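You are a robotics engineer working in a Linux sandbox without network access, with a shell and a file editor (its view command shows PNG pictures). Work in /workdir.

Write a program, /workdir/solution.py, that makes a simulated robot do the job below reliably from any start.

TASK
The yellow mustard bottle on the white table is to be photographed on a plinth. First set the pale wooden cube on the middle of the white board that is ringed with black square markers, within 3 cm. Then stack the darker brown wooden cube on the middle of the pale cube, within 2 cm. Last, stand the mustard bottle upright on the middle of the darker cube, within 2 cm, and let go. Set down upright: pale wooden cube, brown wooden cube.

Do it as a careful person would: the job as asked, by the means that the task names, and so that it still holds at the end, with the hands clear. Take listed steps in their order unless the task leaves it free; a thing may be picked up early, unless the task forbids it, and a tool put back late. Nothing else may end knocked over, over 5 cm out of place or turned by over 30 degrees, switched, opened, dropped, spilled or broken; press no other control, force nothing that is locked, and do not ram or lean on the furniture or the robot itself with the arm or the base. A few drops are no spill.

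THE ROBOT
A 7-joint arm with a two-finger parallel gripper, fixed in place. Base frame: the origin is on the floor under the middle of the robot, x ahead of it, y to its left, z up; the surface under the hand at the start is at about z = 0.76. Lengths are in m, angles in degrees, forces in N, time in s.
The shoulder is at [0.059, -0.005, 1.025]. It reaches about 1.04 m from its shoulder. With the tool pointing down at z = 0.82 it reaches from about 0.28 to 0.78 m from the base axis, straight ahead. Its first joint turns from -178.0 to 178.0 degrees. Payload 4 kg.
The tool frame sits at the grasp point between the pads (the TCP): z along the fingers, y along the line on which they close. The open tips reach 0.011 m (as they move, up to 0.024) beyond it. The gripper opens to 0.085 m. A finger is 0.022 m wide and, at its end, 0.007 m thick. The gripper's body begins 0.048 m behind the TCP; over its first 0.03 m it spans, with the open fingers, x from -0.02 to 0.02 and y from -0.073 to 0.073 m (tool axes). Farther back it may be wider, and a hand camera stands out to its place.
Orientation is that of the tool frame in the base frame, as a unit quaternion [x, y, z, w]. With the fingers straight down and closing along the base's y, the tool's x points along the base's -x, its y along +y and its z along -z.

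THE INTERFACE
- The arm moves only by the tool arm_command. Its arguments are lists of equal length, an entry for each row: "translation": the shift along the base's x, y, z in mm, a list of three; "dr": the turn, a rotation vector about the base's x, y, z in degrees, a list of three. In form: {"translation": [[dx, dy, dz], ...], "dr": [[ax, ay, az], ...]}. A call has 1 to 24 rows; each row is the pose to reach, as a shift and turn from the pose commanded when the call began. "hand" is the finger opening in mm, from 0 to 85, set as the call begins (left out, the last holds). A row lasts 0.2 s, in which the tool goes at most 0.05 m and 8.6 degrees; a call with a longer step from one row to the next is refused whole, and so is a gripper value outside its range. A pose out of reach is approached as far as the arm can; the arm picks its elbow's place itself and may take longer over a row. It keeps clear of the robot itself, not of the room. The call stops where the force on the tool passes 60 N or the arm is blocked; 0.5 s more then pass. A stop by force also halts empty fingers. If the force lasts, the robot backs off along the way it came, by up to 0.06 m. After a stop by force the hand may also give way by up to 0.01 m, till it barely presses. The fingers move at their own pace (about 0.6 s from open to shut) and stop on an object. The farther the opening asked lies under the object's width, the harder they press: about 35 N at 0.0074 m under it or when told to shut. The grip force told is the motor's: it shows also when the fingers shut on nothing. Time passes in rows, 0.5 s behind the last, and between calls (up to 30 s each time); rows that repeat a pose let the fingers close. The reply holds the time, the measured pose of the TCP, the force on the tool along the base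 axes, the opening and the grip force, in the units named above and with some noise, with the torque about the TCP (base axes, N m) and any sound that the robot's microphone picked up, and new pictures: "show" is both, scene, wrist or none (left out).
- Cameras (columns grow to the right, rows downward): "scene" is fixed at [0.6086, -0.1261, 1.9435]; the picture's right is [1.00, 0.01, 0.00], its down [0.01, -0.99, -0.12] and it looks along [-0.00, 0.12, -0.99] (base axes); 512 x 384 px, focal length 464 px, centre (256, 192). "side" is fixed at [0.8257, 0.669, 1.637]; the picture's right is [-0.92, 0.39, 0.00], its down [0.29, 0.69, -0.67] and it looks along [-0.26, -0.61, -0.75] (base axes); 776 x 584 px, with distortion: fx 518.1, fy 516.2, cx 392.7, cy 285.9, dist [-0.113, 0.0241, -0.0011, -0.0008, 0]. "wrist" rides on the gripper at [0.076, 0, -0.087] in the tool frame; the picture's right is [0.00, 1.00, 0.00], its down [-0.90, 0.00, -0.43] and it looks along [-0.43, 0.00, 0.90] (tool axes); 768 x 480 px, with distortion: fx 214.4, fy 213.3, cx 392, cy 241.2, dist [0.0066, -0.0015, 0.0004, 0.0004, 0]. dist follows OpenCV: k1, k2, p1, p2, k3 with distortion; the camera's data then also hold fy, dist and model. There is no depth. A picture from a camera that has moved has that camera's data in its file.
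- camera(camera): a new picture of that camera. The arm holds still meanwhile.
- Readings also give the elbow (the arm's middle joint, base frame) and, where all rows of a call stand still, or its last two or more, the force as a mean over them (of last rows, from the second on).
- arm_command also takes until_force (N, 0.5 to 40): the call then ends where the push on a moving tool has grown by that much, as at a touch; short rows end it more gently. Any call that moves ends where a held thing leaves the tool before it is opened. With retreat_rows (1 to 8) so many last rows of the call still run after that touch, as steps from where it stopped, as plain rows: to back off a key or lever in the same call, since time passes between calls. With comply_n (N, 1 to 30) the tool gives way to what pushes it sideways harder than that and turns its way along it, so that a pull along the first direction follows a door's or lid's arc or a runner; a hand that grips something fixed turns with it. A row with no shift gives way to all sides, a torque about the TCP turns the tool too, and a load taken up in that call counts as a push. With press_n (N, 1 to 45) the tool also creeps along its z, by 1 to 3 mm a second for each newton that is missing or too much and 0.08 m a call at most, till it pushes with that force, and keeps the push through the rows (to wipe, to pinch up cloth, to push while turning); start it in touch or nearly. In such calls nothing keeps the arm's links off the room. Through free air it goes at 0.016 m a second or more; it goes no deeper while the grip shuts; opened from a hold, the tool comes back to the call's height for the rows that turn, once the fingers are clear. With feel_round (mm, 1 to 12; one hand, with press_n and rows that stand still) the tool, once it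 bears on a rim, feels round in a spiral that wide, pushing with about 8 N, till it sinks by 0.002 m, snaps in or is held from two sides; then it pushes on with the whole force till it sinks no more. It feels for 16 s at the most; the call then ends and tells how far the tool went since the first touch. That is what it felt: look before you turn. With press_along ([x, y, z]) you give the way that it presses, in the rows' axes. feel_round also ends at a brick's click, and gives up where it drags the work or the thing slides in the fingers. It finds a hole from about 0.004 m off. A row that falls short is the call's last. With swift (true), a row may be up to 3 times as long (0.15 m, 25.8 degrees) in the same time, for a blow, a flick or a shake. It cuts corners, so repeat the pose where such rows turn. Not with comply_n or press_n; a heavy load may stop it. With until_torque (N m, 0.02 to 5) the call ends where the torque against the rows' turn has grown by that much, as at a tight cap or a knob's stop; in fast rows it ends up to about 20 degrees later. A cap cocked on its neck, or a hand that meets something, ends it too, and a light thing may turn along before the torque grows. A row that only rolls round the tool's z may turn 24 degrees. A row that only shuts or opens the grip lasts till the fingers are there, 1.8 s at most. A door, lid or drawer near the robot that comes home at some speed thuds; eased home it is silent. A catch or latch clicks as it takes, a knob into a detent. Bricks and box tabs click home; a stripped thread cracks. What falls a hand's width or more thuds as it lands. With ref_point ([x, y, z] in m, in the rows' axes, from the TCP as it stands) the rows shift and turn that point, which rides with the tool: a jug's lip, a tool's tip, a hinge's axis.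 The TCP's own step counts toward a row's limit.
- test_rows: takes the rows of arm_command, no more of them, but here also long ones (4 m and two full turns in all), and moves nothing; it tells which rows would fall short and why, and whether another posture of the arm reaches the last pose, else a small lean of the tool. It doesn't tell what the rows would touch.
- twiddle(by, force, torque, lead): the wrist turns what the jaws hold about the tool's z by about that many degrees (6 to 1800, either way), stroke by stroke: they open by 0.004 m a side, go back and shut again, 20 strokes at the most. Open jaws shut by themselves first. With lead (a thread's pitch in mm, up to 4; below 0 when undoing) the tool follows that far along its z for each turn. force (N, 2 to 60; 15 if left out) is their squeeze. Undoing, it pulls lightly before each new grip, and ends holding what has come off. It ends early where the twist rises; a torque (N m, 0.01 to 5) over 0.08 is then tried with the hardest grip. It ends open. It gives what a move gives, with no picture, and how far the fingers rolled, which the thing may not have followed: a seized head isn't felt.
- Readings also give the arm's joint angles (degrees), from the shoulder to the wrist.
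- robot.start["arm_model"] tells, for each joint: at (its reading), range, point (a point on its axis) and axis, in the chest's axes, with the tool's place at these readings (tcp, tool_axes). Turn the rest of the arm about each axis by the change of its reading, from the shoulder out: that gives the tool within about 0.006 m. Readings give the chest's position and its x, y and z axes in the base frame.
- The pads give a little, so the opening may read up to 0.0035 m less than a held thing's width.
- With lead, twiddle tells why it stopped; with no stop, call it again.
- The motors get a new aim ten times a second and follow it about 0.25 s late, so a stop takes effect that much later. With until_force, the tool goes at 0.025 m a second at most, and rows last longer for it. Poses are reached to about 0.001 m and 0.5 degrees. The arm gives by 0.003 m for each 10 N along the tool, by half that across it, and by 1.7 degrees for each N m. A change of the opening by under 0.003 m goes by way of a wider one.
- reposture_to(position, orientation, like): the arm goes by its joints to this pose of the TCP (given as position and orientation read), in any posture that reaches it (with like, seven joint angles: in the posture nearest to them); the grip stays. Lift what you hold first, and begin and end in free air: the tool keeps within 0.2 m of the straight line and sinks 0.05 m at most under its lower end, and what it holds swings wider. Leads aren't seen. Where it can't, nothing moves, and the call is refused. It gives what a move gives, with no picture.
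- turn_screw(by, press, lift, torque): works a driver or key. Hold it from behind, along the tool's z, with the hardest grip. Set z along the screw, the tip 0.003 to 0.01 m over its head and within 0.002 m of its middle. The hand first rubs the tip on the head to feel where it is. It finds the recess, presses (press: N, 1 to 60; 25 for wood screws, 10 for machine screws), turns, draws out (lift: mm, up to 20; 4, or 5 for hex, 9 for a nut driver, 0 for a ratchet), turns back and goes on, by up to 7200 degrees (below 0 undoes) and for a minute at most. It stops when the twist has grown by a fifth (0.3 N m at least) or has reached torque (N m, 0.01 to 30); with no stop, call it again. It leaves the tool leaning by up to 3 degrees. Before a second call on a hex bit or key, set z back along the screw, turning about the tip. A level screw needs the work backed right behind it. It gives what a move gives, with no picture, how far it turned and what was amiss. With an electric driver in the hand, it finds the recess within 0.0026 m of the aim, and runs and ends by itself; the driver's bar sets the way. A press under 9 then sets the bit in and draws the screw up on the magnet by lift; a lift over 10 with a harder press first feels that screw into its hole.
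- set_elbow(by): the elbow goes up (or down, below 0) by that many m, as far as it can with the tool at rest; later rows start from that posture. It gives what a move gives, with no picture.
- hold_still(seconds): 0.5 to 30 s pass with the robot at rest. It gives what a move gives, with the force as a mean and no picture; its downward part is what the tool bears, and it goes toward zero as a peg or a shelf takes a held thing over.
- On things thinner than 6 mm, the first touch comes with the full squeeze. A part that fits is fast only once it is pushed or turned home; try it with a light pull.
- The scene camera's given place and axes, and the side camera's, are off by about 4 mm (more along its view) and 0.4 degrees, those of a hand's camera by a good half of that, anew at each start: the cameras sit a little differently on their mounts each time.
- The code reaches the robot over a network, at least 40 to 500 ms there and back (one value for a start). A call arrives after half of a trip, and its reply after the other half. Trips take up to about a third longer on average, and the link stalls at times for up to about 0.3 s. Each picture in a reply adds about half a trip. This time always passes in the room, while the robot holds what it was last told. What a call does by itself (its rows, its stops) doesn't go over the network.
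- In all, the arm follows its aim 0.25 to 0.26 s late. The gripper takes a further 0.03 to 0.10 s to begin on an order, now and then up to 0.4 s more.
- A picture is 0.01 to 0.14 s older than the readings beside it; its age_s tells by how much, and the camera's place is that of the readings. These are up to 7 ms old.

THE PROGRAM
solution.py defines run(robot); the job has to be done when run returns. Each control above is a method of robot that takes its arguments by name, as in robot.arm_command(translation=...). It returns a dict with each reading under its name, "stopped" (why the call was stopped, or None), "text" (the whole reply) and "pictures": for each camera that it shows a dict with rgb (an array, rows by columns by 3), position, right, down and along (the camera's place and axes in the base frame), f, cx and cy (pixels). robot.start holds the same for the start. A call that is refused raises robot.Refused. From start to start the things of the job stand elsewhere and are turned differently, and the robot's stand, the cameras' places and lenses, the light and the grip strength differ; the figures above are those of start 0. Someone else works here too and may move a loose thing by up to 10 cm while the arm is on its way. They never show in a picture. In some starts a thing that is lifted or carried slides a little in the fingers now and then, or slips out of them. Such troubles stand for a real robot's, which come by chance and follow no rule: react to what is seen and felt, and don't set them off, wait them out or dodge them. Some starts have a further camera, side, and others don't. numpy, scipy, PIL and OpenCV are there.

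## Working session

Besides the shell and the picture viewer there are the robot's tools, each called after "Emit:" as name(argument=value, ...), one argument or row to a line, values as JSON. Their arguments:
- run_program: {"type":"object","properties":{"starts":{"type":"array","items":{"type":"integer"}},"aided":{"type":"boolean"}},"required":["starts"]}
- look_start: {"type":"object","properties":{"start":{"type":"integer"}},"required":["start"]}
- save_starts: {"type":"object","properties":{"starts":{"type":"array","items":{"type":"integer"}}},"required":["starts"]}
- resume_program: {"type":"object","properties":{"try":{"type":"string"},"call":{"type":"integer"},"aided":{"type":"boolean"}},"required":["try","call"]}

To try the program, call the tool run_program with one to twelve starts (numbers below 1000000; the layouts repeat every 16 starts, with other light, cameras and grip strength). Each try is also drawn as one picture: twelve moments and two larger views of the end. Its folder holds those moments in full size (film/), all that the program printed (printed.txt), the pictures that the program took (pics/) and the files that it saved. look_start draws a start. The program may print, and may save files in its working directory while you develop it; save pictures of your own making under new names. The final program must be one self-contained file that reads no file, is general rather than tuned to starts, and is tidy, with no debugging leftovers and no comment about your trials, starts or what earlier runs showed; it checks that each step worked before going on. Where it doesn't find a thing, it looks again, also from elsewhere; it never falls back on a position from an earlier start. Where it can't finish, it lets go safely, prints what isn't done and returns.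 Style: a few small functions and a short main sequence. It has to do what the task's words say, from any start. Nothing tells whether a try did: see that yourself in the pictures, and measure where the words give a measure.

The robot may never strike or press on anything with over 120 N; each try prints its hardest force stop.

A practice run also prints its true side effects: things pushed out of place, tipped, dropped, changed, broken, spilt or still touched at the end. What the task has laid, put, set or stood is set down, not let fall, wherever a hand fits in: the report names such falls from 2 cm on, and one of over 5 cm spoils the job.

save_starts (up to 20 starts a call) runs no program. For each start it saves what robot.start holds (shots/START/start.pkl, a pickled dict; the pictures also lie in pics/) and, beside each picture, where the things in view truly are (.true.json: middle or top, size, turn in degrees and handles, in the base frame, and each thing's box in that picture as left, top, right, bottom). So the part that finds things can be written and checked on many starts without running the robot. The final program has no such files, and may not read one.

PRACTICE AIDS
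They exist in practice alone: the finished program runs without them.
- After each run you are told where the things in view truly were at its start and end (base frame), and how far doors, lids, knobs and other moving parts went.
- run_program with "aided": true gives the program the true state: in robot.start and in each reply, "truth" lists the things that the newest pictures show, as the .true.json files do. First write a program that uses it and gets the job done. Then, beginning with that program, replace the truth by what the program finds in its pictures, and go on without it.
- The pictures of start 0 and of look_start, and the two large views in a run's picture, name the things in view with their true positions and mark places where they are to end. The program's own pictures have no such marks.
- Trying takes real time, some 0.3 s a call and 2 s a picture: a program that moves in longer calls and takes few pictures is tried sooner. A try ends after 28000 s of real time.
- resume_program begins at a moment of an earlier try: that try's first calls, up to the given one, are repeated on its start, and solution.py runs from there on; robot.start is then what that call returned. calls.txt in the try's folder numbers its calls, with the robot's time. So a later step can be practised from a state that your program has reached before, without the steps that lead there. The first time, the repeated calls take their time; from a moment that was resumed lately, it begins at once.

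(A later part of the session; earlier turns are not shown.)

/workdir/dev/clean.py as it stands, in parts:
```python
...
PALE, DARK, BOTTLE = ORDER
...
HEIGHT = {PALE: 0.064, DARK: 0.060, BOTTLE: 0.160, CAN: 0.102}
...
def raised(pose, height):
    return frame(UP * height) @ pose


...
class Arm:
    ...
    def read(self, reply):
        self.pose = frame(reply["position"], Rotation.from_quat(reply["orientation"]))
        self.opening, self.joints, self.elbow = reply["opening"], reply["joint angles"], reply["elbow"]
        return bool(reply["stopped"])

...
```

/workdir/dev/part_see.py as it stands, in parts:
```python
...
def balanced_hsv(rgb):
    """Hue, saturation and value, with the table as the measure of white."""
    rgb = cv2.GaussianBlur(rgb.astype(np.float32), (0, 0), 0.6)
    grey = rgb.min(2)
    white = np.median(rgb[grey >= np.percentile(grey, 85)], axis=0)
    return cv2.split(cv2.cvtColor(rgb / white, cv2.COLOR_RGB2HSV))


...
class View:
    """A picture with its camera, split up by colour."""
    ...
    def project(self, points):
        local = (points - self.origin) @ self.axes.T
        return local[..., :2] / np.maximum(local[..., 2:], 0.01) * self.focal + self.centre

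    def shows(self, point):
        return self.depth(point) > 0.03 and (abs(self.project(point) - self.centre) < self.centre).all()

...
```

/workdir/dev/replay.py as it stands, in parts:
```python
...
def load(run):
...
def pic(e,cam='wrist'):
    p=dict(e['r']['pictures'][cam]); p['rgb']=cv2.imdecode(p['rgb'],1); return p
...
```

Emit:
run_program(
  starts=[200,201,202,203,204,205,206,207,208,209,210,211],
  aided=true,
)

```text
start 200: the program ran to its end; ended at 296 s after 182 calls; force stops 0; side effects: none; picture: runs/011_start200/film.png
truly, at the start (base frame, m): pale wooden cube middle [0.073, 0.639, 0.792], turned 171.0 degrees; marker board top [0.443, 0.696, 0.763], turned 43.0 degrees; dark wooden cube middle [0.373, 0.222, 0.79], turned -21.0 degrees; mustard bottle middle [0.301, 0.754, 0.843], turned 45.0 degrees
truly, at the end (base frame, m): pale wooden cube middle [0.441, 0.698, 0.795], turned 152.0 degrees; marker board top [0.443, 0.696, 0.763], turned 43.0 degrees; dark wooden cube middle [0.441, 0.702, 0.857], turned 62.0 degrees; mustard bottle middle [0.442, 0.705, 0.967], turned 63.0 degrees; nozzle cap middle [0.442, 0.705, 1.056], turned 63.0 degrees
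The pale cube slipped out of the fingers.
The bottle stands on the two cubes in the middle of the board.

start 201: the program ran to its end; ended at 263 s after 127 calls; force stops 0; side effects: none; picture: runs/011_start201/film.png
truly, at the start (base frame, m): pale wooden cube middle [0.246, 0.395, 0.792], turned -88.0 degrees; marker board top [0.554, 0.584, 0.763], turned 43.0 degrees; dark wooden cube middle [0.297, 0.222, 0.79], turned -175.0 degrees; mustard bottle middle [0.483, 0.728, 0.843], turned 45.0 degrees; soup can middle [0.076, 0.547, 0.811], turned 45.0 degrees
truly, at the end (base frame, m): pale wooden cube middle [0.555, 0.585, 0.795], turned -39.0 degrees; marker board top [0.554, 0.584, 0.763], turned 43.0 degrees; dark wooden cube middle [0.556, 0.582, 0.857], turned -40.0 degrees; mustard bottle middle [0.552, 0.586, 0.967], turned 47.0 degrees; nozzle cap middle [0.552, 0.586, 1.056], turned 47.0 degrees
The bottle stands on the two cubes in the middle of the board.

start 202: the program ran to its end; ended at 217 s after 126 calls; force stops 0; side effects: none; picture: runs/011_start202/film.png
truly, at the start (base frame, m): pale wooden cube middle [0.265, 0.269, 0.792], turned -133.0 degrees; marker board top [0.664, 0.474, 0.763], turned 43.0 degrees; dark wooden cube middle [0.582, -0.012, 0.79], turned -44.0 degrees; mustard bottle middle [0.51, 0.75, 0.843], turned 45.0 degrees; soup can middle [0.186, 0.436, 0.811], turned 45.0 degrees; marker board middle [0.664, 0.474, 0.761], turned 43.0 degrees
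truly, at the end (base frame, m): pale wooden cube middle [0.664, 0.471, 0.795], turned 128.0 degrees; marker board top [0.664, 0.474, 0.763], turned 43.0 degrees; dark wooden cube middle [0.664, 0.469, 0.857], turned -52.0 degrees; mustard bottle middle [0.666, 0.468, 0.967], turned 39.0 degrees; nozzle cap middle [0.666, 0.468, 1.056], turned 39.0 degrees; soup can middle [0.186, 0.436, 0.811], turned 45.0 degrees
truly, parts that move: scale power button slides from 0 (shut) to 2 (open) mm: -0 at the start, -0 to -0 on the way, -0 at the end; kitchen scale tare button slides from 0 (shut) to 2 (open) mm: -0 at the start, -0 to -0 on the way, -0 at the end
The bottle stands on the two cubes in the middle of the board.

start 203: the program ran to its end; ended at 215 s after 127 calls; force stops 0; side effects: none; picture: runs/011_start203/film.png
truly, at the start (base frame, m): pale wooden cube middle [0.043, 0.569, 0.792], turned -160.0 degrees; marker board top [0.41, 0.728, 0.763], turned 43.0 degrees; dark wooden cube middle [0.47, 0.254, 0.79], turned -153.0 degrees; mustard bottle middle [0.269, 0.725, 0.843], turned 45.0 degrees; soup can middle [-0.068, 0.69, 0.811], turned 45.0 degrees
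truly, at the end (base frame, m): pale wooden cube middle [0.409, 0.729, 0.795], turned 154.0 degrees; marker board top [0.41, 0.728, 0.763], turned 43.0 degrees; dark wooden cube middle [0.41, 0.73, 0.857], turned -116.0 degrees; mustard bottle middle [0.409, 0.731, 0.967], turned 65.0 degrees; nozzle cap middle [0.409, 0.731, 1.056], turned 65.0 degrees
The bottle stands on the two cubes in the middle of the board.

start 204: the program ran to its end; ended at 508 s after 314 calls; force stops 0; side effects: none; picture: runs/011_start204/film.png
truly, at the start (base frame, m): pale wooden cube middle [0.464, 0.236, 0.792], turned 66.0 degrees; marker board top [0.707, 0.431, 0.763], turned 43.0 degrees; dark wooden cube middle [0.602, 0.067, 0.79], turned 75.0 degrees; mustard bottle middle [0.367, 0.496, 0.843], turned 45.0 degrees
truly, at the end (base frame, m): pale wooden cube middle [0.707, 0.433, 0.795], turned 33.0 degrees; marker board top [0.707, 0.431, 0.763], turned 43.0 degrees; dark wooden cube middle [0.708, 0.436, 0.857], turned 124.0 degrees; mustard bottle middle [0.711, 0.438, 0.967], turned 34.0 degrees; nozzle cap middle [0.711, 0.438, 1.056], turned 34.0 degrees; soup can middle [0.228, 0.394, 0.811], turned 45.0 degrees
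The pale cube slipped out of the fingers.
The dark cube slipped out of the fingers.
The dark cube slipped out of the fingers.
The dark cube slipped out of the fingers.
The dark cube slipped out of the fingers.
The dark cube slipped out of the fingers.
The dark cube slipped out of the fingers.
The bottle stands on the two cubes in the middle of the board.

start 205: the program ran to its end; ended at 472 s after 246 calls; force stops 0; side effects: none; picture: runs/011_start205/film.png
truly, at the start (base frame, m): pale wooden cube middle [0.311, 0.537, 0.792], turned 58.0 degrees; marker board top [0.675, 0.588, 0.763], turned 43.0 degrees; dark wooden cube middle [0.506, 0.194, 0.79], turned -133.0 degrees; mustard bottle middle [0.416, 0.732, 0.843], turned 45.0 degrees
truly, at the end (base frame, m): pale wooden cube middle [0.677, 0.59, 0.795], turned -46.0 degrees; marker board top [0.675, 0.588, 0.763], turned 43.0 degrees; dark wooden cube middle [0.677, 0.591, 0.857], turned -136.0 degrees; mustard bottle middle [0.684, 0.591, 0.967], turned 45.0 degrees; nozzle cap middle [0.685, 0.591, 1.056], turned 45.0 degrees; soup can middle [0.197, 0.55, 0.811], turned 45.0 degrees
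The pale cube slipped out of the fingers.
The dark cube slipped out of the fingers.
The dark cube slipped out of the fingers.
The dark cube slipped out of the fingers.
The bottle stands on the two cubes in the middle of the board.

start 206: the program ran to its end; ended at 260 s after 139 calls; force stops 0; side effects: none; picture: runs/011_start206/film.png
truly, at the start (base frame, m): pale wooden cube middle [0.278, 0.097, 0.792], turned 115.0 degrees; marker board top [0.847, -0.011, 0.763], turned -2.0 degrees; dark wooden cube middle [0.516, -0.054, 0.79], turned -147.0 degrees; mustard bottle middle [0.694, 0.081, 0.843], turned 0.0 degrees; nozzle cap middle [0.694, 0.081, 0.932], turned 0.0 degrees
truly, at the end (base frame, m): pale wooden cube middle [0.851, -0.011, 0.795], turned -1.0 degrees; marker board top [0.847, -0.011, 0.763], turned -2.0 degrees; dark wooden cube middle [0.853, -0.012, 0.857], turned 179.0 degrees; mustard bottle middle [0.857, -0.014, 0.967], turned -1.0 degrees; nozzle cap middle [0.857, -0.014, 1.056], turned -1.0 degrees; soup can middle [0.483, 0.3, 0.811], turned 0.0 degrees
The bottle stands on the two cubes in the middle of the board.

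start 207: the program ran to its end; ended at 384 s after 205 calls; force stops 0; side effects: none; picture: runs/011_start207/film.png
truly, at the start (base frame, m): pale wooden cube middle [0.366, 0.261, 0.792], turned -145.0 degrees; marker board top [0.518, 0.62, 0.763], turned 43.0 degrees; dark wooden cube middle [0.505, 0.16, 0.79], turned 180.0 degrees; mustard bottle middle [0.318, 0.561, 0.843], turned 45.0 degrees; nozzle cap middle [0.318, 0.561, 0.932], turned 45.0 degrees; soup can middle [0.04, 0.582, 0.811], turned 45.0 degrees
truly, at the end (base frame, m): pale wooden cube middle [0.519, 0.622, 0.795], turned -126.0 degrees; marker board top [0.518, 0.62, 0.763], turned 43.0 degrees; dark wooden cube middle [0.519, 0.623, 0.857], turned -126.0 degrees; mustard bottle middle [0.524, 0.626, 0.967], turned 54.0 degrees; nozzle cap middle [0.524, 0.626, 1.056], turned 54.0 degrees
The pale cube slipped out of the fingers.
The pale cube slipped out of the fingers.
The pale cube slipped out of the fingers.
The pale cube slipped out of the fingers.
The bottle stands on the two cubes in the middle of the board.

start 208: the program ran to its end; ended at 315 s after 159 calls; force stops 0; side effects: none; picture: runs/011_start208/film.png
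truly, at the start (base frame, m): pale wooden cube middle [0.455, 0.167, 0.792], turned -118.0 degrees; marker board top [0.869, -0.011, 0.763], turned -2.0 degrees; dark wooden cube middle [0.449, -0.262, 0.79], turned -98.0 degrees; mustard bottle middle [0.814, 0.178, 0.843], turned 0.0 degrees
truly, at the end (base frame, m): pale wooden cube middle [0.869, -0.009, 0.795], turned 179.0 degrees; marker board top [0.869, -0.011, 0.763], turned -2.0 degrees; dark wooden cube middle [0.872, -0.007, 0.857], turned -90.0 degrees; mustard bottle middle [0.873, -0.011, 0.967], turned 2.0 degrees; nozzle cap middle [0.873, -0.011, 1.056], turned 2.0 degrees; soup can middle [0.504, 0.3, 0.811], turned 0.0 degrees
The pale cube slipped out of the fingers.
The bottle stands on the two cubes in the middle of the board.

start 209: the program ran to its end; ended at 295 s after 170 calls; force stops 0; side effects: none; picture: runs/011_start209/film.png
truly, at the start (base frame, m): pale wooden cube middle [0.354, 0.167, 0.792], turned 167.0 degrees; marker board top [0.728, 0.411, 0.763], turned 43.0 degrees; dark wooden cube middle [0.656, -0.069, 0.79], turned 67.0 degrees; mustard bottle middle [0.527, 0.641, 0.843], turned 45.0 degrees; soup can middle [0.25, 0.373, 0.811], turned 45.0 degrees; nozzle cap middle [0.527, 0.641, 0.932], turned 45.0 degrees
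truly, at the end (base frame, m): pale wooden cube middle [0.729, 0.41, 0.795], turned -58.0 degrees; marker board top [0.728, 0.411, 0.763], turned 43.0 degrees; dark wooden cube middle [0.728, 0.406, 0.857], turned 121.0 degrees; mustard bottle middle [0.726, 0.411, 0.967], turned 31.0 degrees; nozzle cap middle [0.726, 0.411, 1.056], turned 31.0 degrees; soup can middle [0.25, 0.373, 0.811], turned 45.0 degrees
truly, parts that move: scale power button slides from 0 (shut) to 2 (open) mm: -0 at the start, -0 to -0 on the way, -0 at the end; kitchen scale tare button slides from 0 (shut) to 2 (open) mm: -0 at the start, -0 to -0 on the way, -0 at the end
The pale cube slipped out of the fingers.
The bottle stands on the two cubes in the middle of the board.

start 210: the program ran to its end; ended at 331 s after 152 calls; force stops 0; side effects: none; picture: runs/011_start210/film.png
truly, at the start (base frame, m): pale wooden cube middle [0.372, 0.274, 0.792], turned -64.0 degrees; marker board top [0.845, -0.011, 0.763], turned -2.0 degrees; dark wooden cube middle [0.535, -0.179, 0.79], turned 84.0 degrees; mustard bottle middle [0.782, 0.147, 0.843], turned 0.0 degrees; soup can middle [0.48, 0.3, 0.811], turned 0.0 degrees
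truly, at the end (base frame, m): pale wooden cube middle [0.847, -0.011, 0.795], turned -91.0 degrees; marker board top [0.845, -0.011, 0.763], turned -2.0 degrees; dark wooden cube middle [0.85, -0.009, 0.857], turned 89.0 degrees; mustard bottle middle [0.851, -0.009, 0.967], turned -1.0 degrees; nozzle cap middle [0.851, -0.009, 1.056], turned -1.0 degrees; soup can middle [0.48, 0.3, 0.811], turned 0.0 degrees
The pale cube slipped out of the fingers.
The dark cube slipped out of the fingers.
The bottle stands on the two cubes in the middle of the board.

start 211: the program ran to its end; ended at 82 s after 41 calls; force stops 0; side effects: none; picture: runs/011_start211/film.png
truly, at the start (base frame, m): pale wooden cube middle [0.299, 0.279, 0.792], turned 118.0 degrees; marker board top [0.237, 0.755, 0.763], turned 88.0 degrees; dark wooden cube middle [0.351, 0.456, 0.79], turned 142.0 degrees; mustard bottle middle [0.036, 0.835, 0.843], turned 90.0 degrees
truly, at the end (base frame, m): pale wooden cube middle [0.299, 0.279, 0.792], turned 118.0 degrees; marker board top [0.237, 0.755, 0.763], turned 88.0 degrees; dark wooden cube middle [0.351, 0.456, 0.79], turned 142.0 degrees; mustard bottle middle [0.036, 0.835, 0.843], turned 90.0 degrees; soup can middle [-0.075, 0.39, 0.811], turned 90.0 degrees; nozzle cap middle [0.036, 0.835, 0.932], turned 90.0 degrees
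I cannot find the dark cube or the pale cube.
Not in place: pale cube, dark cube, bottle
```

```bash
cd /workdir; cut -c1-170 runs/011_start211/dev.txt | head -40; ls runs/011_start211/pics | head -8; cat dev/replay.py
```

```text
[0 0s]  locate can at [-0.079  0.39   0.812] score 0.29/3 0.1s
[1 10s]    reposture_to [-21.2, 13.4, -54.9, 82.5, 11.0, 89.7, 147.0] -> [64.4, 17.5, -10.9, 78.6, 5.2, 56.5, -3.5] clock: 9.9 | position: [0.2388, 0.5514, 1.1211] | orie
[6 15s]  board board err [ 0. -0. -6.] yaw 1 tilt 0/0
[6 15s]  locate can NONE score 0.00/2 0.1s
[6 15s]  locate bottle NONE score 0.20/36 4.5s
[6 15s]  locate dark cube NONE score -0.08/30 0.9s
[6 15s]  locate pale cube NONE score -0.08/15 0.4s
[13 30s]  board board err [-3. -0. -5.] yaw 1 tilt 0/0
[13 30s]  locate can NONE score 0.00/4 0.2s
[13 30s]  locate bottle err [-3. -0. -2.] yaw 4 tilt 0/0 score 0.34/64 8.6s
[13 30s]  locate dark cube NONE score 0.24/24 0.9s
[13 30s]  locate pale cube NONE score 0.23/12 0.6s
[21 51s]  board board err [ 1. -1. -5.] yaw 1 tilt 0/0
[21 51s]  locate can NONE score 0.00/3 0.2s
[21 51s]  locate dark cube NONE score -9.00/0 0.0s
[21 51s]  locate pale cube NONE score -9.00/0 0.0s
[31 67s]  board board err [-4.  2. -4.] yaw 0 tilt 0/0
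[31 67s]  locate can NONE score 0.00/1 0.0s
[31 67s]  locate dark cube NONE score -9.00/0 0.0s
[31 67s]  locate pale cube NONE score -9.00/0 0.0s
[41 82s]  board board err [ 1. -0. -5.] yaw 1 tilt 0/0
[41 82s]  locate can NONE score 0.00/2 0.1s
[41 82s]  locate dark cube NONE score 0.09/3 0.2s
[41 82s]  locate pale cube NONE score 0.09/3 0.2s
000_scene.json
000_scene.png
000_side.json
000_side.png
000_wrist.json
000_wrist.png
004_wrist.json
004_wrist.png
import pickle,cv2,numpy as np,sys
exec(open('/workdir/dev/clean.py').read())
N={'pale wooden cube':PALE,'dark wooden cube':DARK,'mustard bottle':BOTTLE,'soup can':CAN}
def load(run):
    L=pickle.load(open(f'/workdir/runs/{run}/calls.pkl','rb')); out=[]; truth={}; pose=None; op=None
    for m,kw,r in L:
        e=dict(m=m,kw=kw,r=r)
        if isinstance(r,dict):
            for t in r.get('truth',[]):
                if t['name'] in N: truth[N[t['name']]]=frame(t['centre'],turn('z',t['yaw']))
            if 'position' in r: pose=frame(r['position'],Rotation.from_quat(r['orientation'])); op=r['opening']
        e.update(truth=dict(truth),pose=pose,opening=op); out.append(e)
    return out
def pic(e,cam='wrist'):
    p=dict(e['r']['pictures'][cam]); p['rgb']=cv2.imdecode(p['rgb'],1); return p
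def draw(e,things,colour=None,box=(100,450,250,530),z=2):
    p=pic(e); v=View(p); im=cv2.resize(p['rgb'][:,:,::-1],None,fx=z,fy=z)
    for n,T in things.items(): cv2.polylines(im,[((o+.5)*z).astype(np.int32) for o in silhouette(v,n,T)],True,(255,0,0),1)
    if colour:
        for u,o in zip(*v.edges[colour]): im[u[1]*z:u[1]*z+z,u[0]*z:u[0]*z+z]=(0,200,0) if o else (0,0,255)
    return im[box[0]*z:box[1]*z,box[2]*z:box[3]*z].copy()
```

```bash
cd /workdir; grep -E "held|PICK|SET|stop|PLAN" runs/011_start204/dev.txt | cut -c1-150 | head -60
```

```text
[7 14s] PLAN pale cube grasp [ 0.459  0.227  0.805 66.545 35.   ] rel 37 rest [0.706 0.431 0.794] 0.9s
[13 21s] PLAN pale cube grasp [ 0.46   0.227  0.805 66.418 35.   ] rel 37 rest [0.706 0.431 0.794] 1.0s
[17 32s] PICK pale cube True score 0.81/1 0.06 [-3.7, 39.1, -20.0, 127.2, -106.2, 16.8, 160.5] 0.0019
[19 34s]  held pale cube err [-0. -1.  1.] yaw 0 tilt 0/0 score 0.61/3 slide 0 open 0.06 foot 0.054 0.1s
[20 36s]    stop: stopped in row 5: the held thing left the tool; the commanded pose is  [0.4, -0.6, 0.0] 0.0002
[20 36s] SET pale cube False [0.706 0.431 0.794] [3.8, 32.6, -17.5, 118.5, -73.2, 15.1, 113.3]
[30 49s] PLAN pale cube grasp [ 0.463  0.229  0.805 64.795 35.   ] rel 35 rest [0.705 0.431 0.794] 0.6s
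[36 56s] PLAN pale cube grasp [ 0.464  0.229  0.805 65.697 35.   ] rel 36 rest [0.705 0.431 0.794] 0.9s
[40 67s] PICK pale cube True score 0.74/1 0.0599 [-2.9, 38.9, -19.3, 127.1, -107.2, 17.0, 160.2] 0.0016
[42 68s]  held pale cube err [-1. -2.  1.] yaw -0 tilt 0/0 score 0.60/3 slide 0 open 0.0599 foot 0.055 0.1s
[44 71s]  held pale cube err [-0. -1.  2.] yaw -0 tilt 0/1 score 0.46/3 slide -0 open 0.0599 foot 0.057 0.1s
[46 75s]  held pale cube err [-2. -1.  2.] yaw 0 tilt 0/0 score 0.49/3 slide 0 open 0.0599 foot 0.055 0.1s
[48 78s]  held pale cube err [-1. -1.  2.] yaw 1 tilt 0/0 score 0.58/3 slide -0 open 0.0599 foot 0.054 0.1s
[50 85s]    stop: stopped in row 9: the force on the tool changed by as much as was aske [-0.7, -0.4, 1.0] 0.0599
[51 85s]  held pale cube err [-1. -1.  2.] yaw 1 tilt 0/0 score 0.47/3 slide -0 open 0.0599 foot 0.003 0.1s
[51 85s] SET pale cube True [0.705 0.431 0.794] [47.2, 57.6, 26.7, 74.5, -55.4, 23.1, 40.7]
[62 102s] PLAN dark cube grasp [  0.594   0.066   0.803 -14.49   35.   ] rel -22 rest [0.707 0.433 0.855] 0.8s
[69 110s] PLAN dark cube grasp [  0.592   0.07    0.803 -15.181  35.   ] rel -23 rest [0.707 0.433 0.855] 0.8s
[73 121s] PICK dark cube True score 0.96/1 0.0581 [41.9, 43.1, 34.2, 120.4, 17.9, -7.8, -55.1] 0.0017
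[74 124s]    stop: stopped in row 4: the held thing left the tool; the commanded pose is  [-0.2, -0.3, -0.2] 0.0002
[74 124s] SET dark cube False [0.707 0.433 0.855] [41.4, 34.5, 33.0, 118.6, 19.4, 1.6, -52.7]
[84 137s] PLAN dark cube grasp [  0.585   0.067   0.803 -20.759  35.   ] rel -28 rest [0.707 0.433 0.855] 0.8s
[90 145s] PLAN dark cube grasp [  0.583   0.07    0.803 -21.672  35.   ] rel -29 rest [0.707 0.433 0.855] 0.7s
[94 155s] PICK dark cube True score 0.95/1 0.0577 [47.1, 44.6, 38.1, 119.9, 19.2, -4.0, -65.0] 0.0014
[96 157s]  held dark cube err [-1.  1.  1.] yaw 0 tilt 0/0 score 0.59/3 slide -0 open 0.0577 foot 0.055 0.1s
[97 161s]    stop: stopped in row 8: the held thing left the tool; the commanded pose is  [0.1, 0.8, -0.3] 0.0002
[97 161s] SET dark cube False [0.707 0.433 0.855] [44.3, 38.1, 24.4, 107.2, 23.6, 7.4, -53.8]
[107 174s] PLAN dark cube grasp [ 0.621  0.167  0.803 -4.051 35.   ] rel -21 rest [0.707 0.433 0.855] 0.8s
[113 183s] PLAN dark cube grasp [ 0.618  0.171  0.803 -4.701 35.   ] rel -22 rest [0.707 0.433 0.855] 0.8s
[117 194s] PICK dark cube True score 0.79/1 0.0576 [45.6, 44.8, 29.1, 111.8, 19.3, -3.2, -53.9] 0.0049
[119 196s]  held dark cube err [-1.  0. -1.] yaw 0 tilt 0/0 score 0.48/3 slide 0 open 0.0576 foot 0.055 0.1s
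[121 198s]  held dark cube err [-2. -0. -2.] yaw 0 tilt 0/0 score 0.56/3 slide 56 open 0.047 foot -0.001 0.1s
[122 199s]    stop: stopped in row 1: the held thing left the tool; the commanded pose is  [-0.6, -1.1, 0.1] 0.0001
[123 199s]  held dark cube err [-2. -0. -2.] yaw 0 tilt 0/0 score 0.38/3 slide 55 open 0.0001 foot -0.000 0.1s
[123 199s] SET dark cube False [0.634 0.197 0.792] [42.3, 37.8, 22.6, 107.1, 21.2, 6.5, -49.0]
[133 214s] PLAN dark cube grasp [ 0.629  0.195  0.803 -0.031 35.   ] rel -19 rest [0.707 0.433 0.855] 0.7s
[139 223s] PLAN dark cube grasp [ 0.626  0.197  0.803 -0.734 35.   ] rel -20 rest [0.707 0.433 0.855] 0.8s
[143 234s] PICK dark cube True score 0.71/1 0.058 [44.1, 44.7, 25.7, 109.4, 17.1, -2.3, -48.2] 0.0046
[145 236s]  held dark cube err [-2. -0. -1.] yaw 0 tilt 0/0 score 0.52/3 slide -0 open 0.058 foot 0.055 0.1s
[146 239s]    stop: stopped in row 8: the held thing left the tool; the commanded pose is  [0.9, 0.2, 0.8] 0.0
[146 239s] SET dark cube False [0.706 0.439 0.855] [37.7, 40.8, 10.7, 95.8, 20.5, 10.7, -37.5]
[155 251s] PLAN dark cube grasp [ 0.642  0.236  0.803  4.756 35.   ] rel -17 rest [0.708 0.434 0.855] 0.7s
[161 258s] PLAN dark cube grasp [ 0.639  0.237  0.803  4.289 35.   ] rel -18 rest [0.708 0.434 0.855] 0.8s
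[165 269s] PICK dark cube True score 0.83/1 0.0582 [43.5, 45.7, 22.0, 104.6, 20.9, -0.1, -49.0] 0.0044
[166 272s]    stop: stopped in row 4: the held thing left the tool; the commanded pose is  [1.1, 0.3, 0.5] 0.0
[166 272s] SET dark cube False [0.708 0.434 0.855] [41.5, 38.9, 18.7, 103.2, 21.5, 7.7, -46.5]
[176 285s] PLAN dark cube grasp [ 0.641  0.234  0.803  4.252 35.   ] rel -18 rest [0.706 0.434 0.855] 0.7s
[182 293s] PLAN dark cube grasp [ 0.638  0.236  0.803  3.388 35.   ] rel -19 rest [0.706 0.434 0.855] 0.6s
[186 304s] PICK dark cube True score 0.83/1 0.0579 [43.9, 46.1, 22.4, 104.2, 18.0, 0.6, -46.9] 0.0044
[188 306s]  held dark cube err [-2. -0. -1.] yaw -0 tilt 0/0 score 0.44/3 slide -0 open 0.0579 foot 0.055 0.1s
[189 309s]    stop: stopped in row 8: the held thing left the tool; the commanded pose is  [0.2, -1.0, 0.5] 0.0
[189 309s] SET dark cube False [0.706 0.438 0.855] [34.1, 38.7, 3.9, 88.5, 19.7, 20.4, -32.5]
[198 321s] PLAN dark cube grasp [ 0.657  0.28   0.803 10.911 35.   ] rel -14 rest [0.708 0.434 0.855] 0.7s
[204 328s] PLAN dark cube grasp [ 0.654  0.28   0.803 10.306 35.   ] rel -15 rest [0.708 0.434 0.855] 0.6s
[208 339s] PICK dark cube True score 0.85/1 0.0579 [41.9, 47.4, 17.5, 98.9, 19.6, 2.3, -42.6] 0.0046
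[210 340s]  held dark cube err [-1.  0. -2.] yaw -1 tilt 0/0 score 0.61/3 slide 31 open 0.0579 foot 0.023 0.1s
[212 345s]    stop: stopped in row 11: the force on the tool changed by as much as was ask [0.0, -0.2, 1.0] 0.0579
[213 345s]  held dark cube err [-2. -0. -1.] yaw -1 tilt 0/0 score 0.60/3 slide 31 open 0.0579 foot 0.000 0.1s
[213 345s] SET dark cube True [0.66  0.281 0.792] [40.8, 43.8, 15.8, 98.3, 19.6, 6.3, -41.0]
[223 359s] PLAN dark cube grasp [ 0.656  0.28   0.803 11.293 35.   ] rel -14 rest [0.707 0.433 0.855] 0.6s
```

```bash
cd /workdir; cat > dev/t_211.py <<'E'
exec(open('/workdir/dev/replay.py').read())
L=load(sys.argv[1]); ims=[]
es=[e for e in L if e['m']=='camera'][:2]
for e in es:
    p=pic(e); v=View(p); h,s,val=balanced_hsv(p['rgb'])
    m=np.dstack([v.masks['wood'],v.masks['yellow'],v.masks['red']]).astype(np.uint8)*255
    ims.append(np.hstack([p['rgb'][:,:,::-1],m]))
    rgb=p['rgb'].astype(float); g=rgb.min(2); print('white',np.median(rgb[g>=np.percentile(g,85)],axis=0))
    for n,T in e['truth'].items():
        u=v.project(raised(T,HEIGHT[n]/2 if n!=BOTTLE else .04)[:3,3]).round().astype(int)
        if v.shows(T[:3,3]): print(n,u,[float(np.median(c[u[1]-2:u[1]+3,u[0]-2:u[0]+3]).round(2)) for c in (h,s,val)],p['rgb'][u[1],u[0]])
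cv2.imwrite('/workdir/pics/v211.png',np.vstack(ims))
E
python dev/t_211.py 011_start211
```

```text
white [165. 255. 255.]
pale cube [469 393] [349.3599853515625, 0.12999999523162842, 0.9599999785423279] [159 214 220]
dark cube [463 293] [10.399999618530273, 0.20000000298023224, 0.7099999785423279] [117 150 144]
bottle [223 144] [48.709999084472656, 0.7799999713897705, 0.8500000238418579] [140 186  47]
white [166. 255. 255.]
pale cube [462 269] [349.1000061035156, 0.11999999731779099, 0.9700000286102295] [161 216 222]
dark cube [468 173] [12.09000015258789, 0.20999999344348907, 0.7400000095367432] [123 157 149]
can [257 283] [227.3699951171875, 0.25, 0.5600000023841858] [ 69 114 143]
```

View /workdir/pics/v211.png

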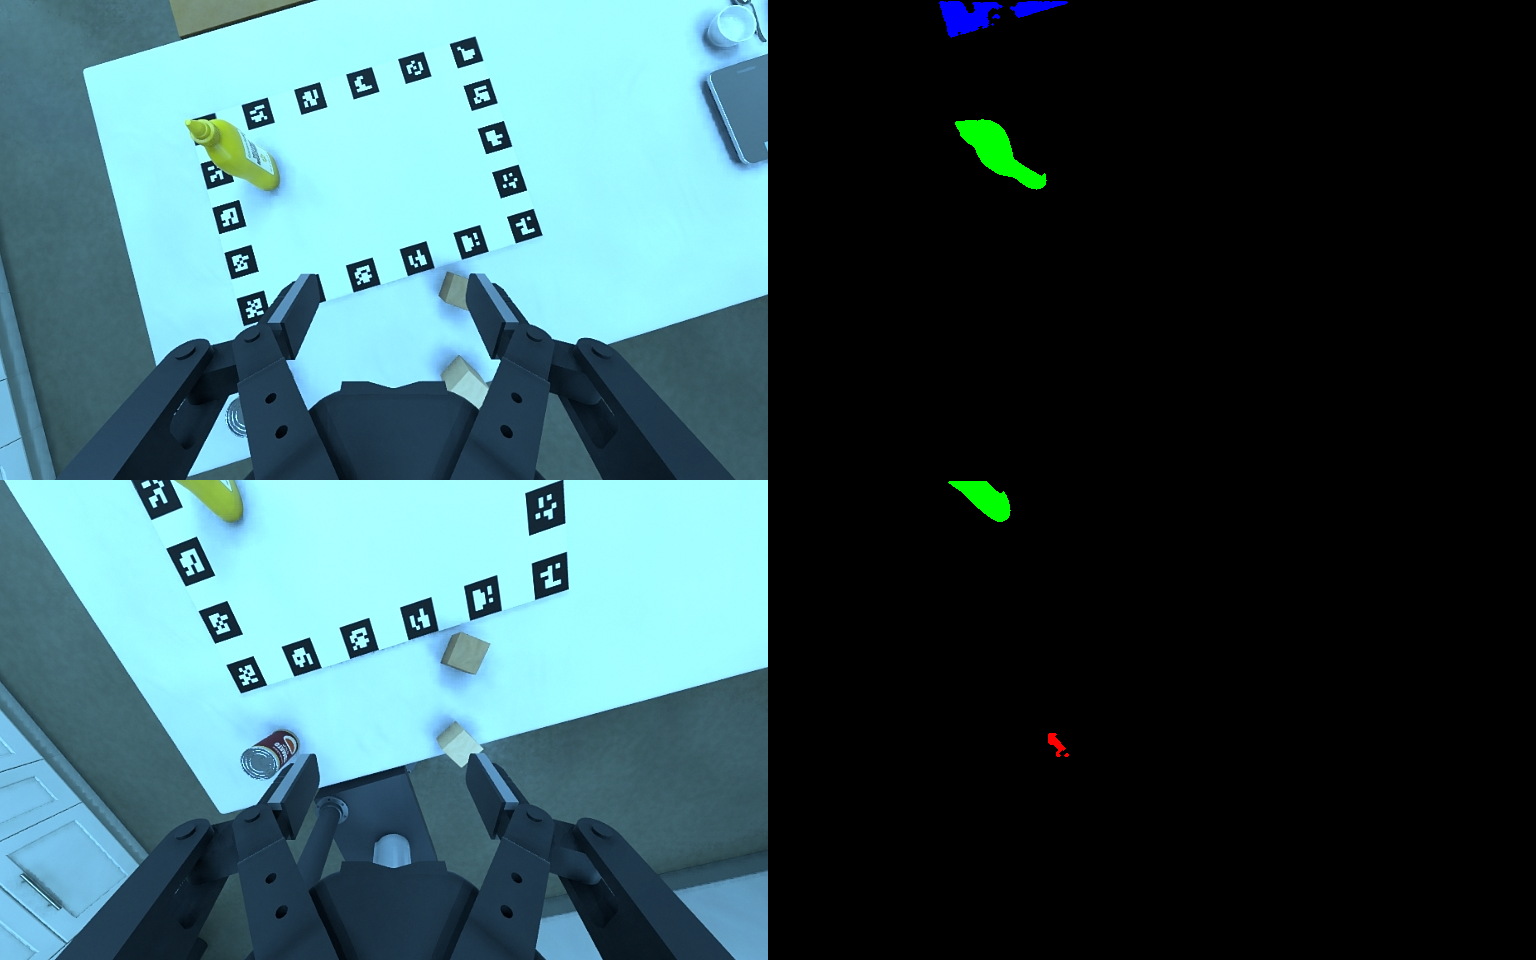

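```bash
cd /workdir; ls shots | wc -l; ls shots | sort -n | tr '\n' ' '; ls shots/0 shots/0/pics
```

```text
16
0 1 2 3 4 5 6 7 8 9 10 11 12 13 14 15 shots/0:
pics
start.pkl

shots/0/pics:
000_scene.json
000_scene.png
000_scene.true.json
000_side.json
000_side.png
000_side.true.json
000_wrist.json
000_wrist.png
000_wrist.true.json
```

Emit:
save_starts(
  starts=[211,300,301,302,303,304,305,306,307,308,309,310,311,312,313,314,315,316,317,318],
)

```text
shots/211: start.pkl, pics/000_scene.true.json, pics/000_wrist.true.json, pics/000_side.true.json
shots/300: start.pkl, pics/000_scene.true.json, pics/000_wrist.true.json, pics/000_side.true.json
shots/301: start.pkl, pics/000_scene.true.json, pics/000_wrist.true.json, pics/000_side.true.json
shots/302: start.pkl, pics/000_scene.true.json, pics/000_wrist.true.json, pics/000_side.true.json
shots/303: start.pkl, pics/000_scene.true.json, pics/000_wrist.true.json, pics/000_side.true.json
shots/304: start.pkl, pics/000_scene.true.json, pics/000_wrist.true.json, pics/000_side.true.json
shots/305: start.pkl, pics/000_scene.true.json, pics/000_wrist.true.json, pics/000_side.true.json
shots/306: start.pkl, pics/000_scene.true.json, pics/000_wrist.true.json, pics/000_side.true.json
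shots/307: start.pkl, pics/000_scene.true.json, pics/000_wrist.true.json, pics/000_side.true.json
shots/308: start.pkl, pics/000_scene.true.json, pics/000_wrist.true.json, pics/000_side.true.json
shots/309: start.pkl, pics/000_scene.true.json, pics/000_wrist.true.json, pics/000_side.true.json
shots/310: start.pkl, pics/000_scene.true.json, pics/000_wrist.true.json, pics/000_side.true.json
shots/311: start.pkl, pics/000_scene.true.json, pics/000_wrist.true.json, pics/000_side.true.json
shots/312: start.pkl, pics/000_scene.true.json, pics/000_wrist.true.json, pics/000_side.true.json
shots/313: start.pkl, pics/000_scene.true.json, pics/000_wrist.true.json, pics/000_side.true.json
shots/314: start.pkl, pics/000_scene.true.json, pics/000_wrist.true.json, pics/000_side.true.json
shots/315: start.pkl, pics/000_scene.true.json, pics/000_wrist.true.json, pics/000_side.true.json
shots/316: start.pkl, pics/000_scene.true.json, pics/000_wrist.true.json, pics/000_side.true.json
shots/317: start.pkl, pics/000_scene.true.json, pics/000_wrist.true.json, pics/000_side.true.json
shots/318: start.pkl, pics/000_scene.true.json, pics/000_wrist.true.json, pics/000_side.true.json
```

Emit:
save_starts(
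  starts=[320,321,322,323,324,325,326,327,328,329,330,331,332,333,334,335,336,337,338,339],
)

```text
shots/320: start.pkl, pics/000_scene.true.json, pics/000_wrist.true.json, pics/000_side.true.json
shots/321: start.pkl, pics/000_scene.true.json, pics/000_wrist.true.json, pics/000_side.true.json
shots/322: start.pkl, pics/000_scene.true.json, pics/000_wrist.true.json, pics/000_side.true.json
shots/323: start.pkl, pics/000_scene.true.json, pics/000_wrist.true.json, pics/000_side.true.json
shots/324: start.pkl, pics/000_scene.true.json, pics/000_wrist.true.json, pics/000_side.true.json
shots/325: start.pkl, pics/000_scene.true.json, pics/000_wrist.true.json, pics/000_side.true.json
shots/326: start.pkl, pics/000_scene.true.json, pics/000_wrist.true.json, pics/000_side.true.json
shots/327: start.pkl, pics/000_scene.true.json, pics/000_wrist.true.json, pics/000_side.true.json
shots/328: start.pkl, pics/000_scene.true.json, pics/000_wrist.true.json, pics/000_side.true.json
shots/329: start.pkl, pics/000_scene.true.json, pics/000_wrist.true.json, pics/000_side.true.json
shots/330: start.pkl, pics/000_scene.true.json, pics/000_wrist.true.json, pics/000_side.true.json
shots/331: start.pkl, pics/000_scene.true.json, pics/000_wrist.true.json, pics/000_side.true.json
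shots/332: start.pkl, pics/000_scene.true.json, pics/000_wrist.true.json, pics/000_side.true.json
shots/333: start.pkl, pics/000_scene.true.json, pics/000_wrist.true.json, pics/000_side.true.json
shots/334: start.pkl, pics/000_scene.true.json, pics/000_wrist.true.json, pics/000_side.true.json
shots/335: start.pkl, pics/000_scene.true.json, pics/000_wrist.true.json, pics/000_side.true.json
shots/336: start.pkl, pics/000_scene.true.json, pics/000_wrist.true.json, pics/000_side.true.json
shots/337: start.pkl, pics/000_scene.true.json, pics/000_wrist.true.json, pics/000_side.true.json
shots/338: start.pkl, pics/000_scene.true.json, pics/000_wrist.true.json, pics/000_side.true.json
shots/339: start.pkl, pics/000_scene.true.json, pics/000_wrist.true.json, pics/000_side.true.json
```

Emit:
save_starts(
  starts=[340,341,342,343,344,345,346,347,348,349,350,351,352,353,354,355,356,357,358,359],
)

```text
shots/340: start.pkl, pics/000_scene.true.json, pics/000_wrist.true.json, pics/000_side.true.json
shots/341: start.pkl, pics/000_scene.true.json, pics/000_wrist.true.json, pics/000_side.true.json
shots/342: start.pkl, pics/000_scene.true.json, pics/000_wrist.true.json, pics/000_side.true.json
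shots/343: start.pkl, pics/000_scene.true.json, pics/000_wrist.true.json, pics/000_side.true.json
shots/344: start.pkl, pics/000_scene.true.json, pics/000_wrist.true.json, pics/000_side.true.json
shots/345: start.pkl, pics/000_scene.true.json, pics/000_wrist.true.json, pics/000_side.true.json
shots/346: start.pkl, pics/000_scene.true.json, pics/000_wrist.true.json, pics/000_side.true.json
shots/347: start.pkl, pics/000_scene.true.json, pics/000_wrist.true.json, pics/000_side.true.json
shots/348: start.pkl, pics/000_scene.true.json, pics/000_wrist.true.json, pics/000_side.true.json
shots/349: start.pkl, pics/000_scene.true.json, pics/000_wrist.true.json, pics/000_side.true.json
shots/350: start.pkl, pics/000_scene.true.json, pics/000_wrist.true.json, pics/000_side.true.json
shots/351: start.pkl, pics/000_scene.true.json, pics/000_wrist.true.json, pics/000_side.true.json
shots/352: start.pkl, pics/000_scene.true.json, pics/000_wrist.true.json, pics/000_side.true.json
shots/353: start.pkl, pics/000_scene.true.json, pics/000_wrist.true.json, pics/000_side.true.json
shots/354: start.pkl, pics/000_scene.true.json, pics/000_wrist.true.json, pics/000_side.true.json
shots/355: start.pkl, pics/000_scene.true.json, pics/000_wrist.true.json, pics/000_side.true.json
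shots/356: start.pkl, pics/000_scene.true.json, pics/000_wrist.true.json, pics/000_side.true.json
shots/357: start.pkl, pics/000_scene.true.json, pics/000_wrist.true.json, pics/000_side.true.json
shots/358: start.pkl, pics/000_scene.true.json, pics/000_wrist.true.json, pics/000_side.true.json
shots/359: start.pkl, pics/000_scene.true.json, pics/000_wrist.true.json, pics/000_side.true.json
```

Emit:
save_starts(
  starts=[360,361,362,363,364,365,366,367,368,369,370,371,372,373,374,375,376,377,378,379],
)

```text
shots/360: start.pkl, pics/000_scene.true.json, pics/000_wrist.true.json, pics/000_side.true.json
shots/361: start.pkl, pics/000_scene.true.json, pics/000_wrist.true.json, pics/000_side.true.json
shots/362: start.pkl, pics/000_scene.true.json, pics/000_wrist.true.json, pics/000_side.true.json
shots/363: start.pkl, pics/000_scene.true.json, pics/000_wrist.true.json, pics/000_side.true.json
shots/364: start.pkl, pics/000_scene.true.json, pics/000_wrist.true.json, pics/000_side.true.json
shots/365: start.pkl, pics/000_scene.true.json, pics/000_wrist.true.json, pics/000_side.true.json
shots/366: start.pkl, pics/000_scene.true.json, pics/000_wrist.true.json, pics/000_side.true.json
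shots/367: start.pkl, pics/000_scene.true.json, pics/000_wrist.true.json, pics/000_side.true.json
shots/368: start.pkl, pics/000_scene.true.json, pics/000_wrist.true.json, pics/000_side.true.json
shots/369: start.pkl, pics/000_scene.true.json, pics/000_wrist.true.json, pics/000_side.true.json
shots/370: start.pkl, pics/000_scene.true.json, pics/000_wrist.true.json, pics/000_side.true.json
shots/371: start.pkl, pics/000_scene.true.json, pics/000_wrist.true.json, pics/000_side.true.json
shots/372: start.pkl, pics/000_scene.true.json, pics/000_wrist.true.json, pics/000_side.true.json
shots/373: start.pkl, pics/000_scene.true.json, pics/000_wrist.true.json, pics/000_side.true.json
shots/374: start.pkl, pics/000_scene.true.json, pics/000_wrist.true.json, pics/000_side.true.json
shots/375: start.pkl, pics/000_scene.true.json, pics/000_wrist.true.json, pics/000_side.true.json
shots/376: start.pkl, pics/000_scene.true.json, pics/000_wrist.true.json, pics/000_side.true.json
shots/377: start.pkl, pics/000_scene.true.json, pics/000_wrist.true.json, pics/000_side.true.json
shots/378: start.pkl, pics/000_scene.true.json, pics/000_wrist.true.json, pics/000_side.true.json
shots/379: start.pkl, pics/000_scene.true.json, pics/000_wrist.true.json, pics/000_side.true.json
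```

Emit:
save_starts(
  starts=[380,381,382,383,384,385,386,387,388,389,390,391,392,393,394,395,396,397,398,399],
)

```text
shots/380: start.pkl, pics/000_scene.true.json, pics/000_wrist.true.json, pics/000_side.true.json
shots/381: start.pkl, pics/000_scene.true.json, pics/000_wrist.true.json, pics/000_side.true.json
shots/382: start.pkl, pics/000_scene.true.json, pics/000_wrist.true.json, pics/000_side.true.json
shots/383: start.pkl, pics/000_scene.true.json, pics/000_wrist.true.json, pics/000_side.true.json
shots/384: start.pkl, pics/000_scene.true.json, pics/000_wrist.true.json, pics/000_side.true.json
shots/385: start.pkl, pics/000_scene.true.json, pics/000_wrist.true.json, pics/000_side.true.json
shots/386: start.pkl, pics/000_scene.true.json, pics/000_wrist.true.json, pics/000_side.true.json
shots/387: start.pkl, pics/000_scene.true.json, pics/000_wrist.true.json, pics/000_side.true.json
shots/388: start.pkl, pics/000_scene.true.json, pics/000_wrist.true.json, pics/000_side.true.json
shots/389: start.pkl, pics/000_scene.true.json, pics/000_wrist.true.json, pics/000_side.true.json
shots/390: start.pkl, pics/000_scene.true.json, pics/000_wrist.true.json, pics/000_side.true.json
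shots/391: start.pkl, pics/000_scene.true.json, pics/000_wrist.true.json, pics/000_side.true.json
shots/392: start.pkl, pics/000_scene.true.json, pics/000_wrist.true.json, pics/000_side.true.json
shots/393: start.pkl, pics/000_scene.true.json, pics/000_wrist.true.json, pics/000_side.true.json
shots/394: start.pkl, pics/000_scene.true.json, pics/000_wrist.true.json, pics/000_side.true.json
shots/395: start.pkl, pics/000_scene.true.json, pics/000_wrist.true.json, pics/000_side.true.json
shots/396: start.pkl, pics/000_scene.true.json, pics/000_wrist.true.json, pics/000_side.true.json
shots/397: start.pkl, pics/000_scene.true.json, pics/000_wrist.true.json, pics/000_side.true.json
shots/398: start.pkl, pics/000_scene.true.json, pics/000_wrist.true.json, pics/000_side.true.json
shots/399: start.pkl, pics/000_scene.true.json, pics/000_wrist.true.json, pics/000_side.true.json
```

```bash
cd /workdir; cat > dev/t_cast.py <<'E'
import glob,cv2,numpy as np,re
seen={}
for f in sorted(glob.glob('shots/*/pics/000_*.png')+glob.glob('runs/*/pics/000_*.png')):
    s=int(re.search(r'(?:shots/|start)(\d+)',f).group(1)); cam=f.split('_')[-1][:-4]
    seen[s,cam]=f
for cam in ('wrist','scene','side'):
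    rows=[]
    for (s,c),f in seen.items():
        if c!=cam: continue
        rgb=cv2.GaussianBlur(cv2.imread(f)[:,:,::-1].astype(np.float32),(0,0),.6); g=rgb.min(2)
        w=np.median(rgb[g>=np.percentile(g,97)],axis=0)
        grip=np.median(rgb[420:470,340:440].reshape(-1,3),axis=0) if cam=='wrist' else [0,0,0]
        rows.append((s,*w,*grip))
    a=np.array(rows); print(cam,len(a),'clipped',(a[:,1:4].max(1)>252).sum(),'min',a[:,1:4].min(0),'ratio r/b',np.percentile(a[:,1]/a[:,3],[0,2,10,50,90,98,100]).round(2))
    if cam=='wrist':
        for r in a[np.argsort(a[:,1]/a[:,3])]:
            if r[1:4].max()>250 or abs(np.log(r[1]/r[3]))>.3 or r[1:4].max()<130: print(r.round().astype(int))
E
python dev/t_cast.py
```

```text
wrist 161 clipped 22 min [158.16894531 171.75192261 161.917099  ] ratio r/b [0.62 0.99 1.02 1.07 1.13 1.15 1.32]
[211 158 255 255  14  28  38]
[355 255 255 255  34  30  27]
[344 255 255 254  28  26  22]
[110 255 251 247  39  37  34]
[200 255 253 246  32  30  26]
[398 255 254 244  45  42  38]
[341 250 242 238  39  37  35]
[310 255 254 241  42  38  34]
[  5 252 247 238  41  39  36]
[  6 255 254 240  49  44  39]
[ 20 255 244 240  40  36  33]
[399 252 245 237  33  30  27]
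[393 255 253 238  36  33  28]
[327 255 247 238  34  32  29]
[207 255 250 237  31  28  24]
[308 252 241 234  43  40  37]
[303 253 245 235  33  30  27]
[ 51 255 246 236  31  29  26]
[396 255 249 235  35  31  27]
[  3 255 250 233  25  23  19]
[373 251 238 230  35  31  29]
[325 255 240 230  41  36  33]
[351 253 236 224  34  30  26]
[383 253 235 224  31  27  24]
[349 250 232 218  28  24  20]
[386 254 236 222  31  27  23]
[331 250 234 218  27  24  19]
scene 161 clipped 25 min [175.88928223 176.73976135 164.07035828] ratio r/b [0.88 0.94 1.01 1.07 1.12 1.14 1.36]
side 161 clipped 24 min [184.83682251 173.98440552 163.69291687] ratio r/b [0.97 0.99 1.01 1.06 1.12 1.16 1.16]
```

```bash
cd /workdir; cat > dev/t_cast2.py <<'E'
import glob,cv2,numpy as np,re
seen={}
for f in sorted(glob.glob('shots/*/pics/000_*.png')+glob.glob('runs/*/pics/000_*.png')):
    s=int(re.search(r'(?:shots/|start)(\d+)',f).group(1)); cam=f.split('_')[-1][:-4]
    seen[s,cam]=f
np.set_printoptions(suppress=True,precision=2,linewidth=150)
pick=[]
for cam in ('wrist','scene','side'):
    rows=[]
    for (s,c),f in seen.items():
        if c!=cam: continue
        raw=cv2.imread(f)[:,:,::-1].astype(np.float32); rgb=cv2.GaussianBlur(raw,(0,0),.6); g=rgb.min(2)
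        w=np.median(rgb[g>=np.percentile(g,97)],axis=0)
        gy=raw.mean(2); noise=np.median(abs(cv2.Laplacian(gy,cv2.CV_32F)))
        sharp=np.percentile(abs(cv2.Laplacian(gy,cv2.CV_32F)),99.5)/w.mean()
        rows.append((s,w.mean(),np.log(w[0]/w[2]),np.log(w[1]/np.sqrt(w[0]*w[2])),noise,sharp,np.percentile(gy,1)))
    a=np.array(rows); print(cam); print(np.percentile(a[:,1:],[0,2,10,50,90,98,100],axis=0))
    for k in range(1,7):
        o=np.argsort(a[:,k]); print(' ',['','bright','r/b','g','noise','sharp','black'][k],a[o[:3],0],a[o[-3:],0])
E
python dev/t_cast2.py
```

```text
wrist
[[170.75  -0.48  -0.05   2.     0.16   4.67]
 [195.35  -0.01  -0.02   2.33   0.18   7.  ]
 [206.82   0.02  -0.01   2.33   0.2    8.33]
 [225.51   0.07  -0.     2.33   0.38  11.  ]
 [244.3    0.12   0.01   2.33   0.59  13.67]
 [251.04   0.14   0.03   2.67   0.72  15.67]
 [254.82   0.28   0.24   2.67   0.85  16.33]]
  bright [301. 366. 380.] [110. 344. 355.]
  r/b [211. 357. 210.] [  7. 381. 375.]
  g [317. 394. 332.] [  3. 393. 211.]
  noise [366. 328. 323.] [331. 365. 344.]
  sharp [358. 328. 341.] [100.   7. 309.]
  black [301. 111. 203.] [ 20. 310.   6.]
scene
[[178.97  -0.13  -0.04   2.33   0.54   2.67]
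 [194.15  -0.06  -0.02   2.33   0.57   7.07]
 [203.62   0.01  -0.01   2.33   0.62  13.  ]
 [226.27   0.07   0.     2.67   1.05  23.02]
 [246.15   0.11   0.01   3.     1.61  30.  ]
 [254.94   0.13   0.01   3.     1.94  34.6 ]
 [254.97   0.31   0.03   3.33   2.23  41.67]]
  bright [384. 204.  36.] [  1.  55. 301.]
  r/b [332. 359. 338.] [337. 384.  61.]
  g [ 61. 305. 357.] [ 36. 375. 332.]
  noise [301. 350. 380.] [398. 386.  38.]
  sharp [360. 339. 321.] [359.  36.  35.]
  black [370. 366. 388.] [200. 330. 376.]
side
[[174.17  -0.03  -0.02   2.33   0.37  13.  ]
 [208.4   -0.01  -0.01   2.33   0.38  16.47]
 [215.05   0.01  -0.01   2.33   0.4   18.  ]
 [230.27   0.06   0.     2.33   0.57  23.67]
 [247.54   0.11   0.01   2.67   0.86  29.33]
 [254.72   0.14   0.02   2.67   0.9   31.  ]
 [254.97   0.15   0.03   3.     0.93  35.67]]
  bright [378. 316. 300.] [  5. 108.  15.]
  r/b [111. 370.   8.] [321.  61.   4.]
  g [ 37. 388.  61.] [ 55. 321.  36.]
  noise [43. 51. 17.] [203.  11. 345.]
  sharp [ 35.  51. 105.] [357. 309.   4.]
  black [378. 316. 357.] [355. 399.  15.]
```

```bash
cd /workdir; cat > dev/montage.py <<'E'
import glob,cv2,numpy as np,sys
ims=[]
for a in sys.argv[1:]:
    s,c=a.split(':'); f=(glob.glob(f'shots/{s}/pics/000_{c}.png')+glob.glob(f'runs/*_start{s}/pics/000_{c}.png'))[0]
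    im=cv2.resize(cv2.imread(f),(400,270),interpolation=cv2.INTER_AREA); cv2.putText(im,a,(5,20),0,.6,(0,0,255),2); ims.append(im)
while len(ims)%3: ims.append(ims[0]*0)
cv2.imwrite('pics/m.png',np.vstack([np.hstack(ims[i:i+3]) for i in range(0,len(ims),3)]))
E
python dev/montage.py 211:wrist 375:wrist 301:wrist 355:wrist 344:wrist 357:wrist 61:scene 332:scene 384:scene 378:side 301:scene 211:scene
```

```text
(no output)
```

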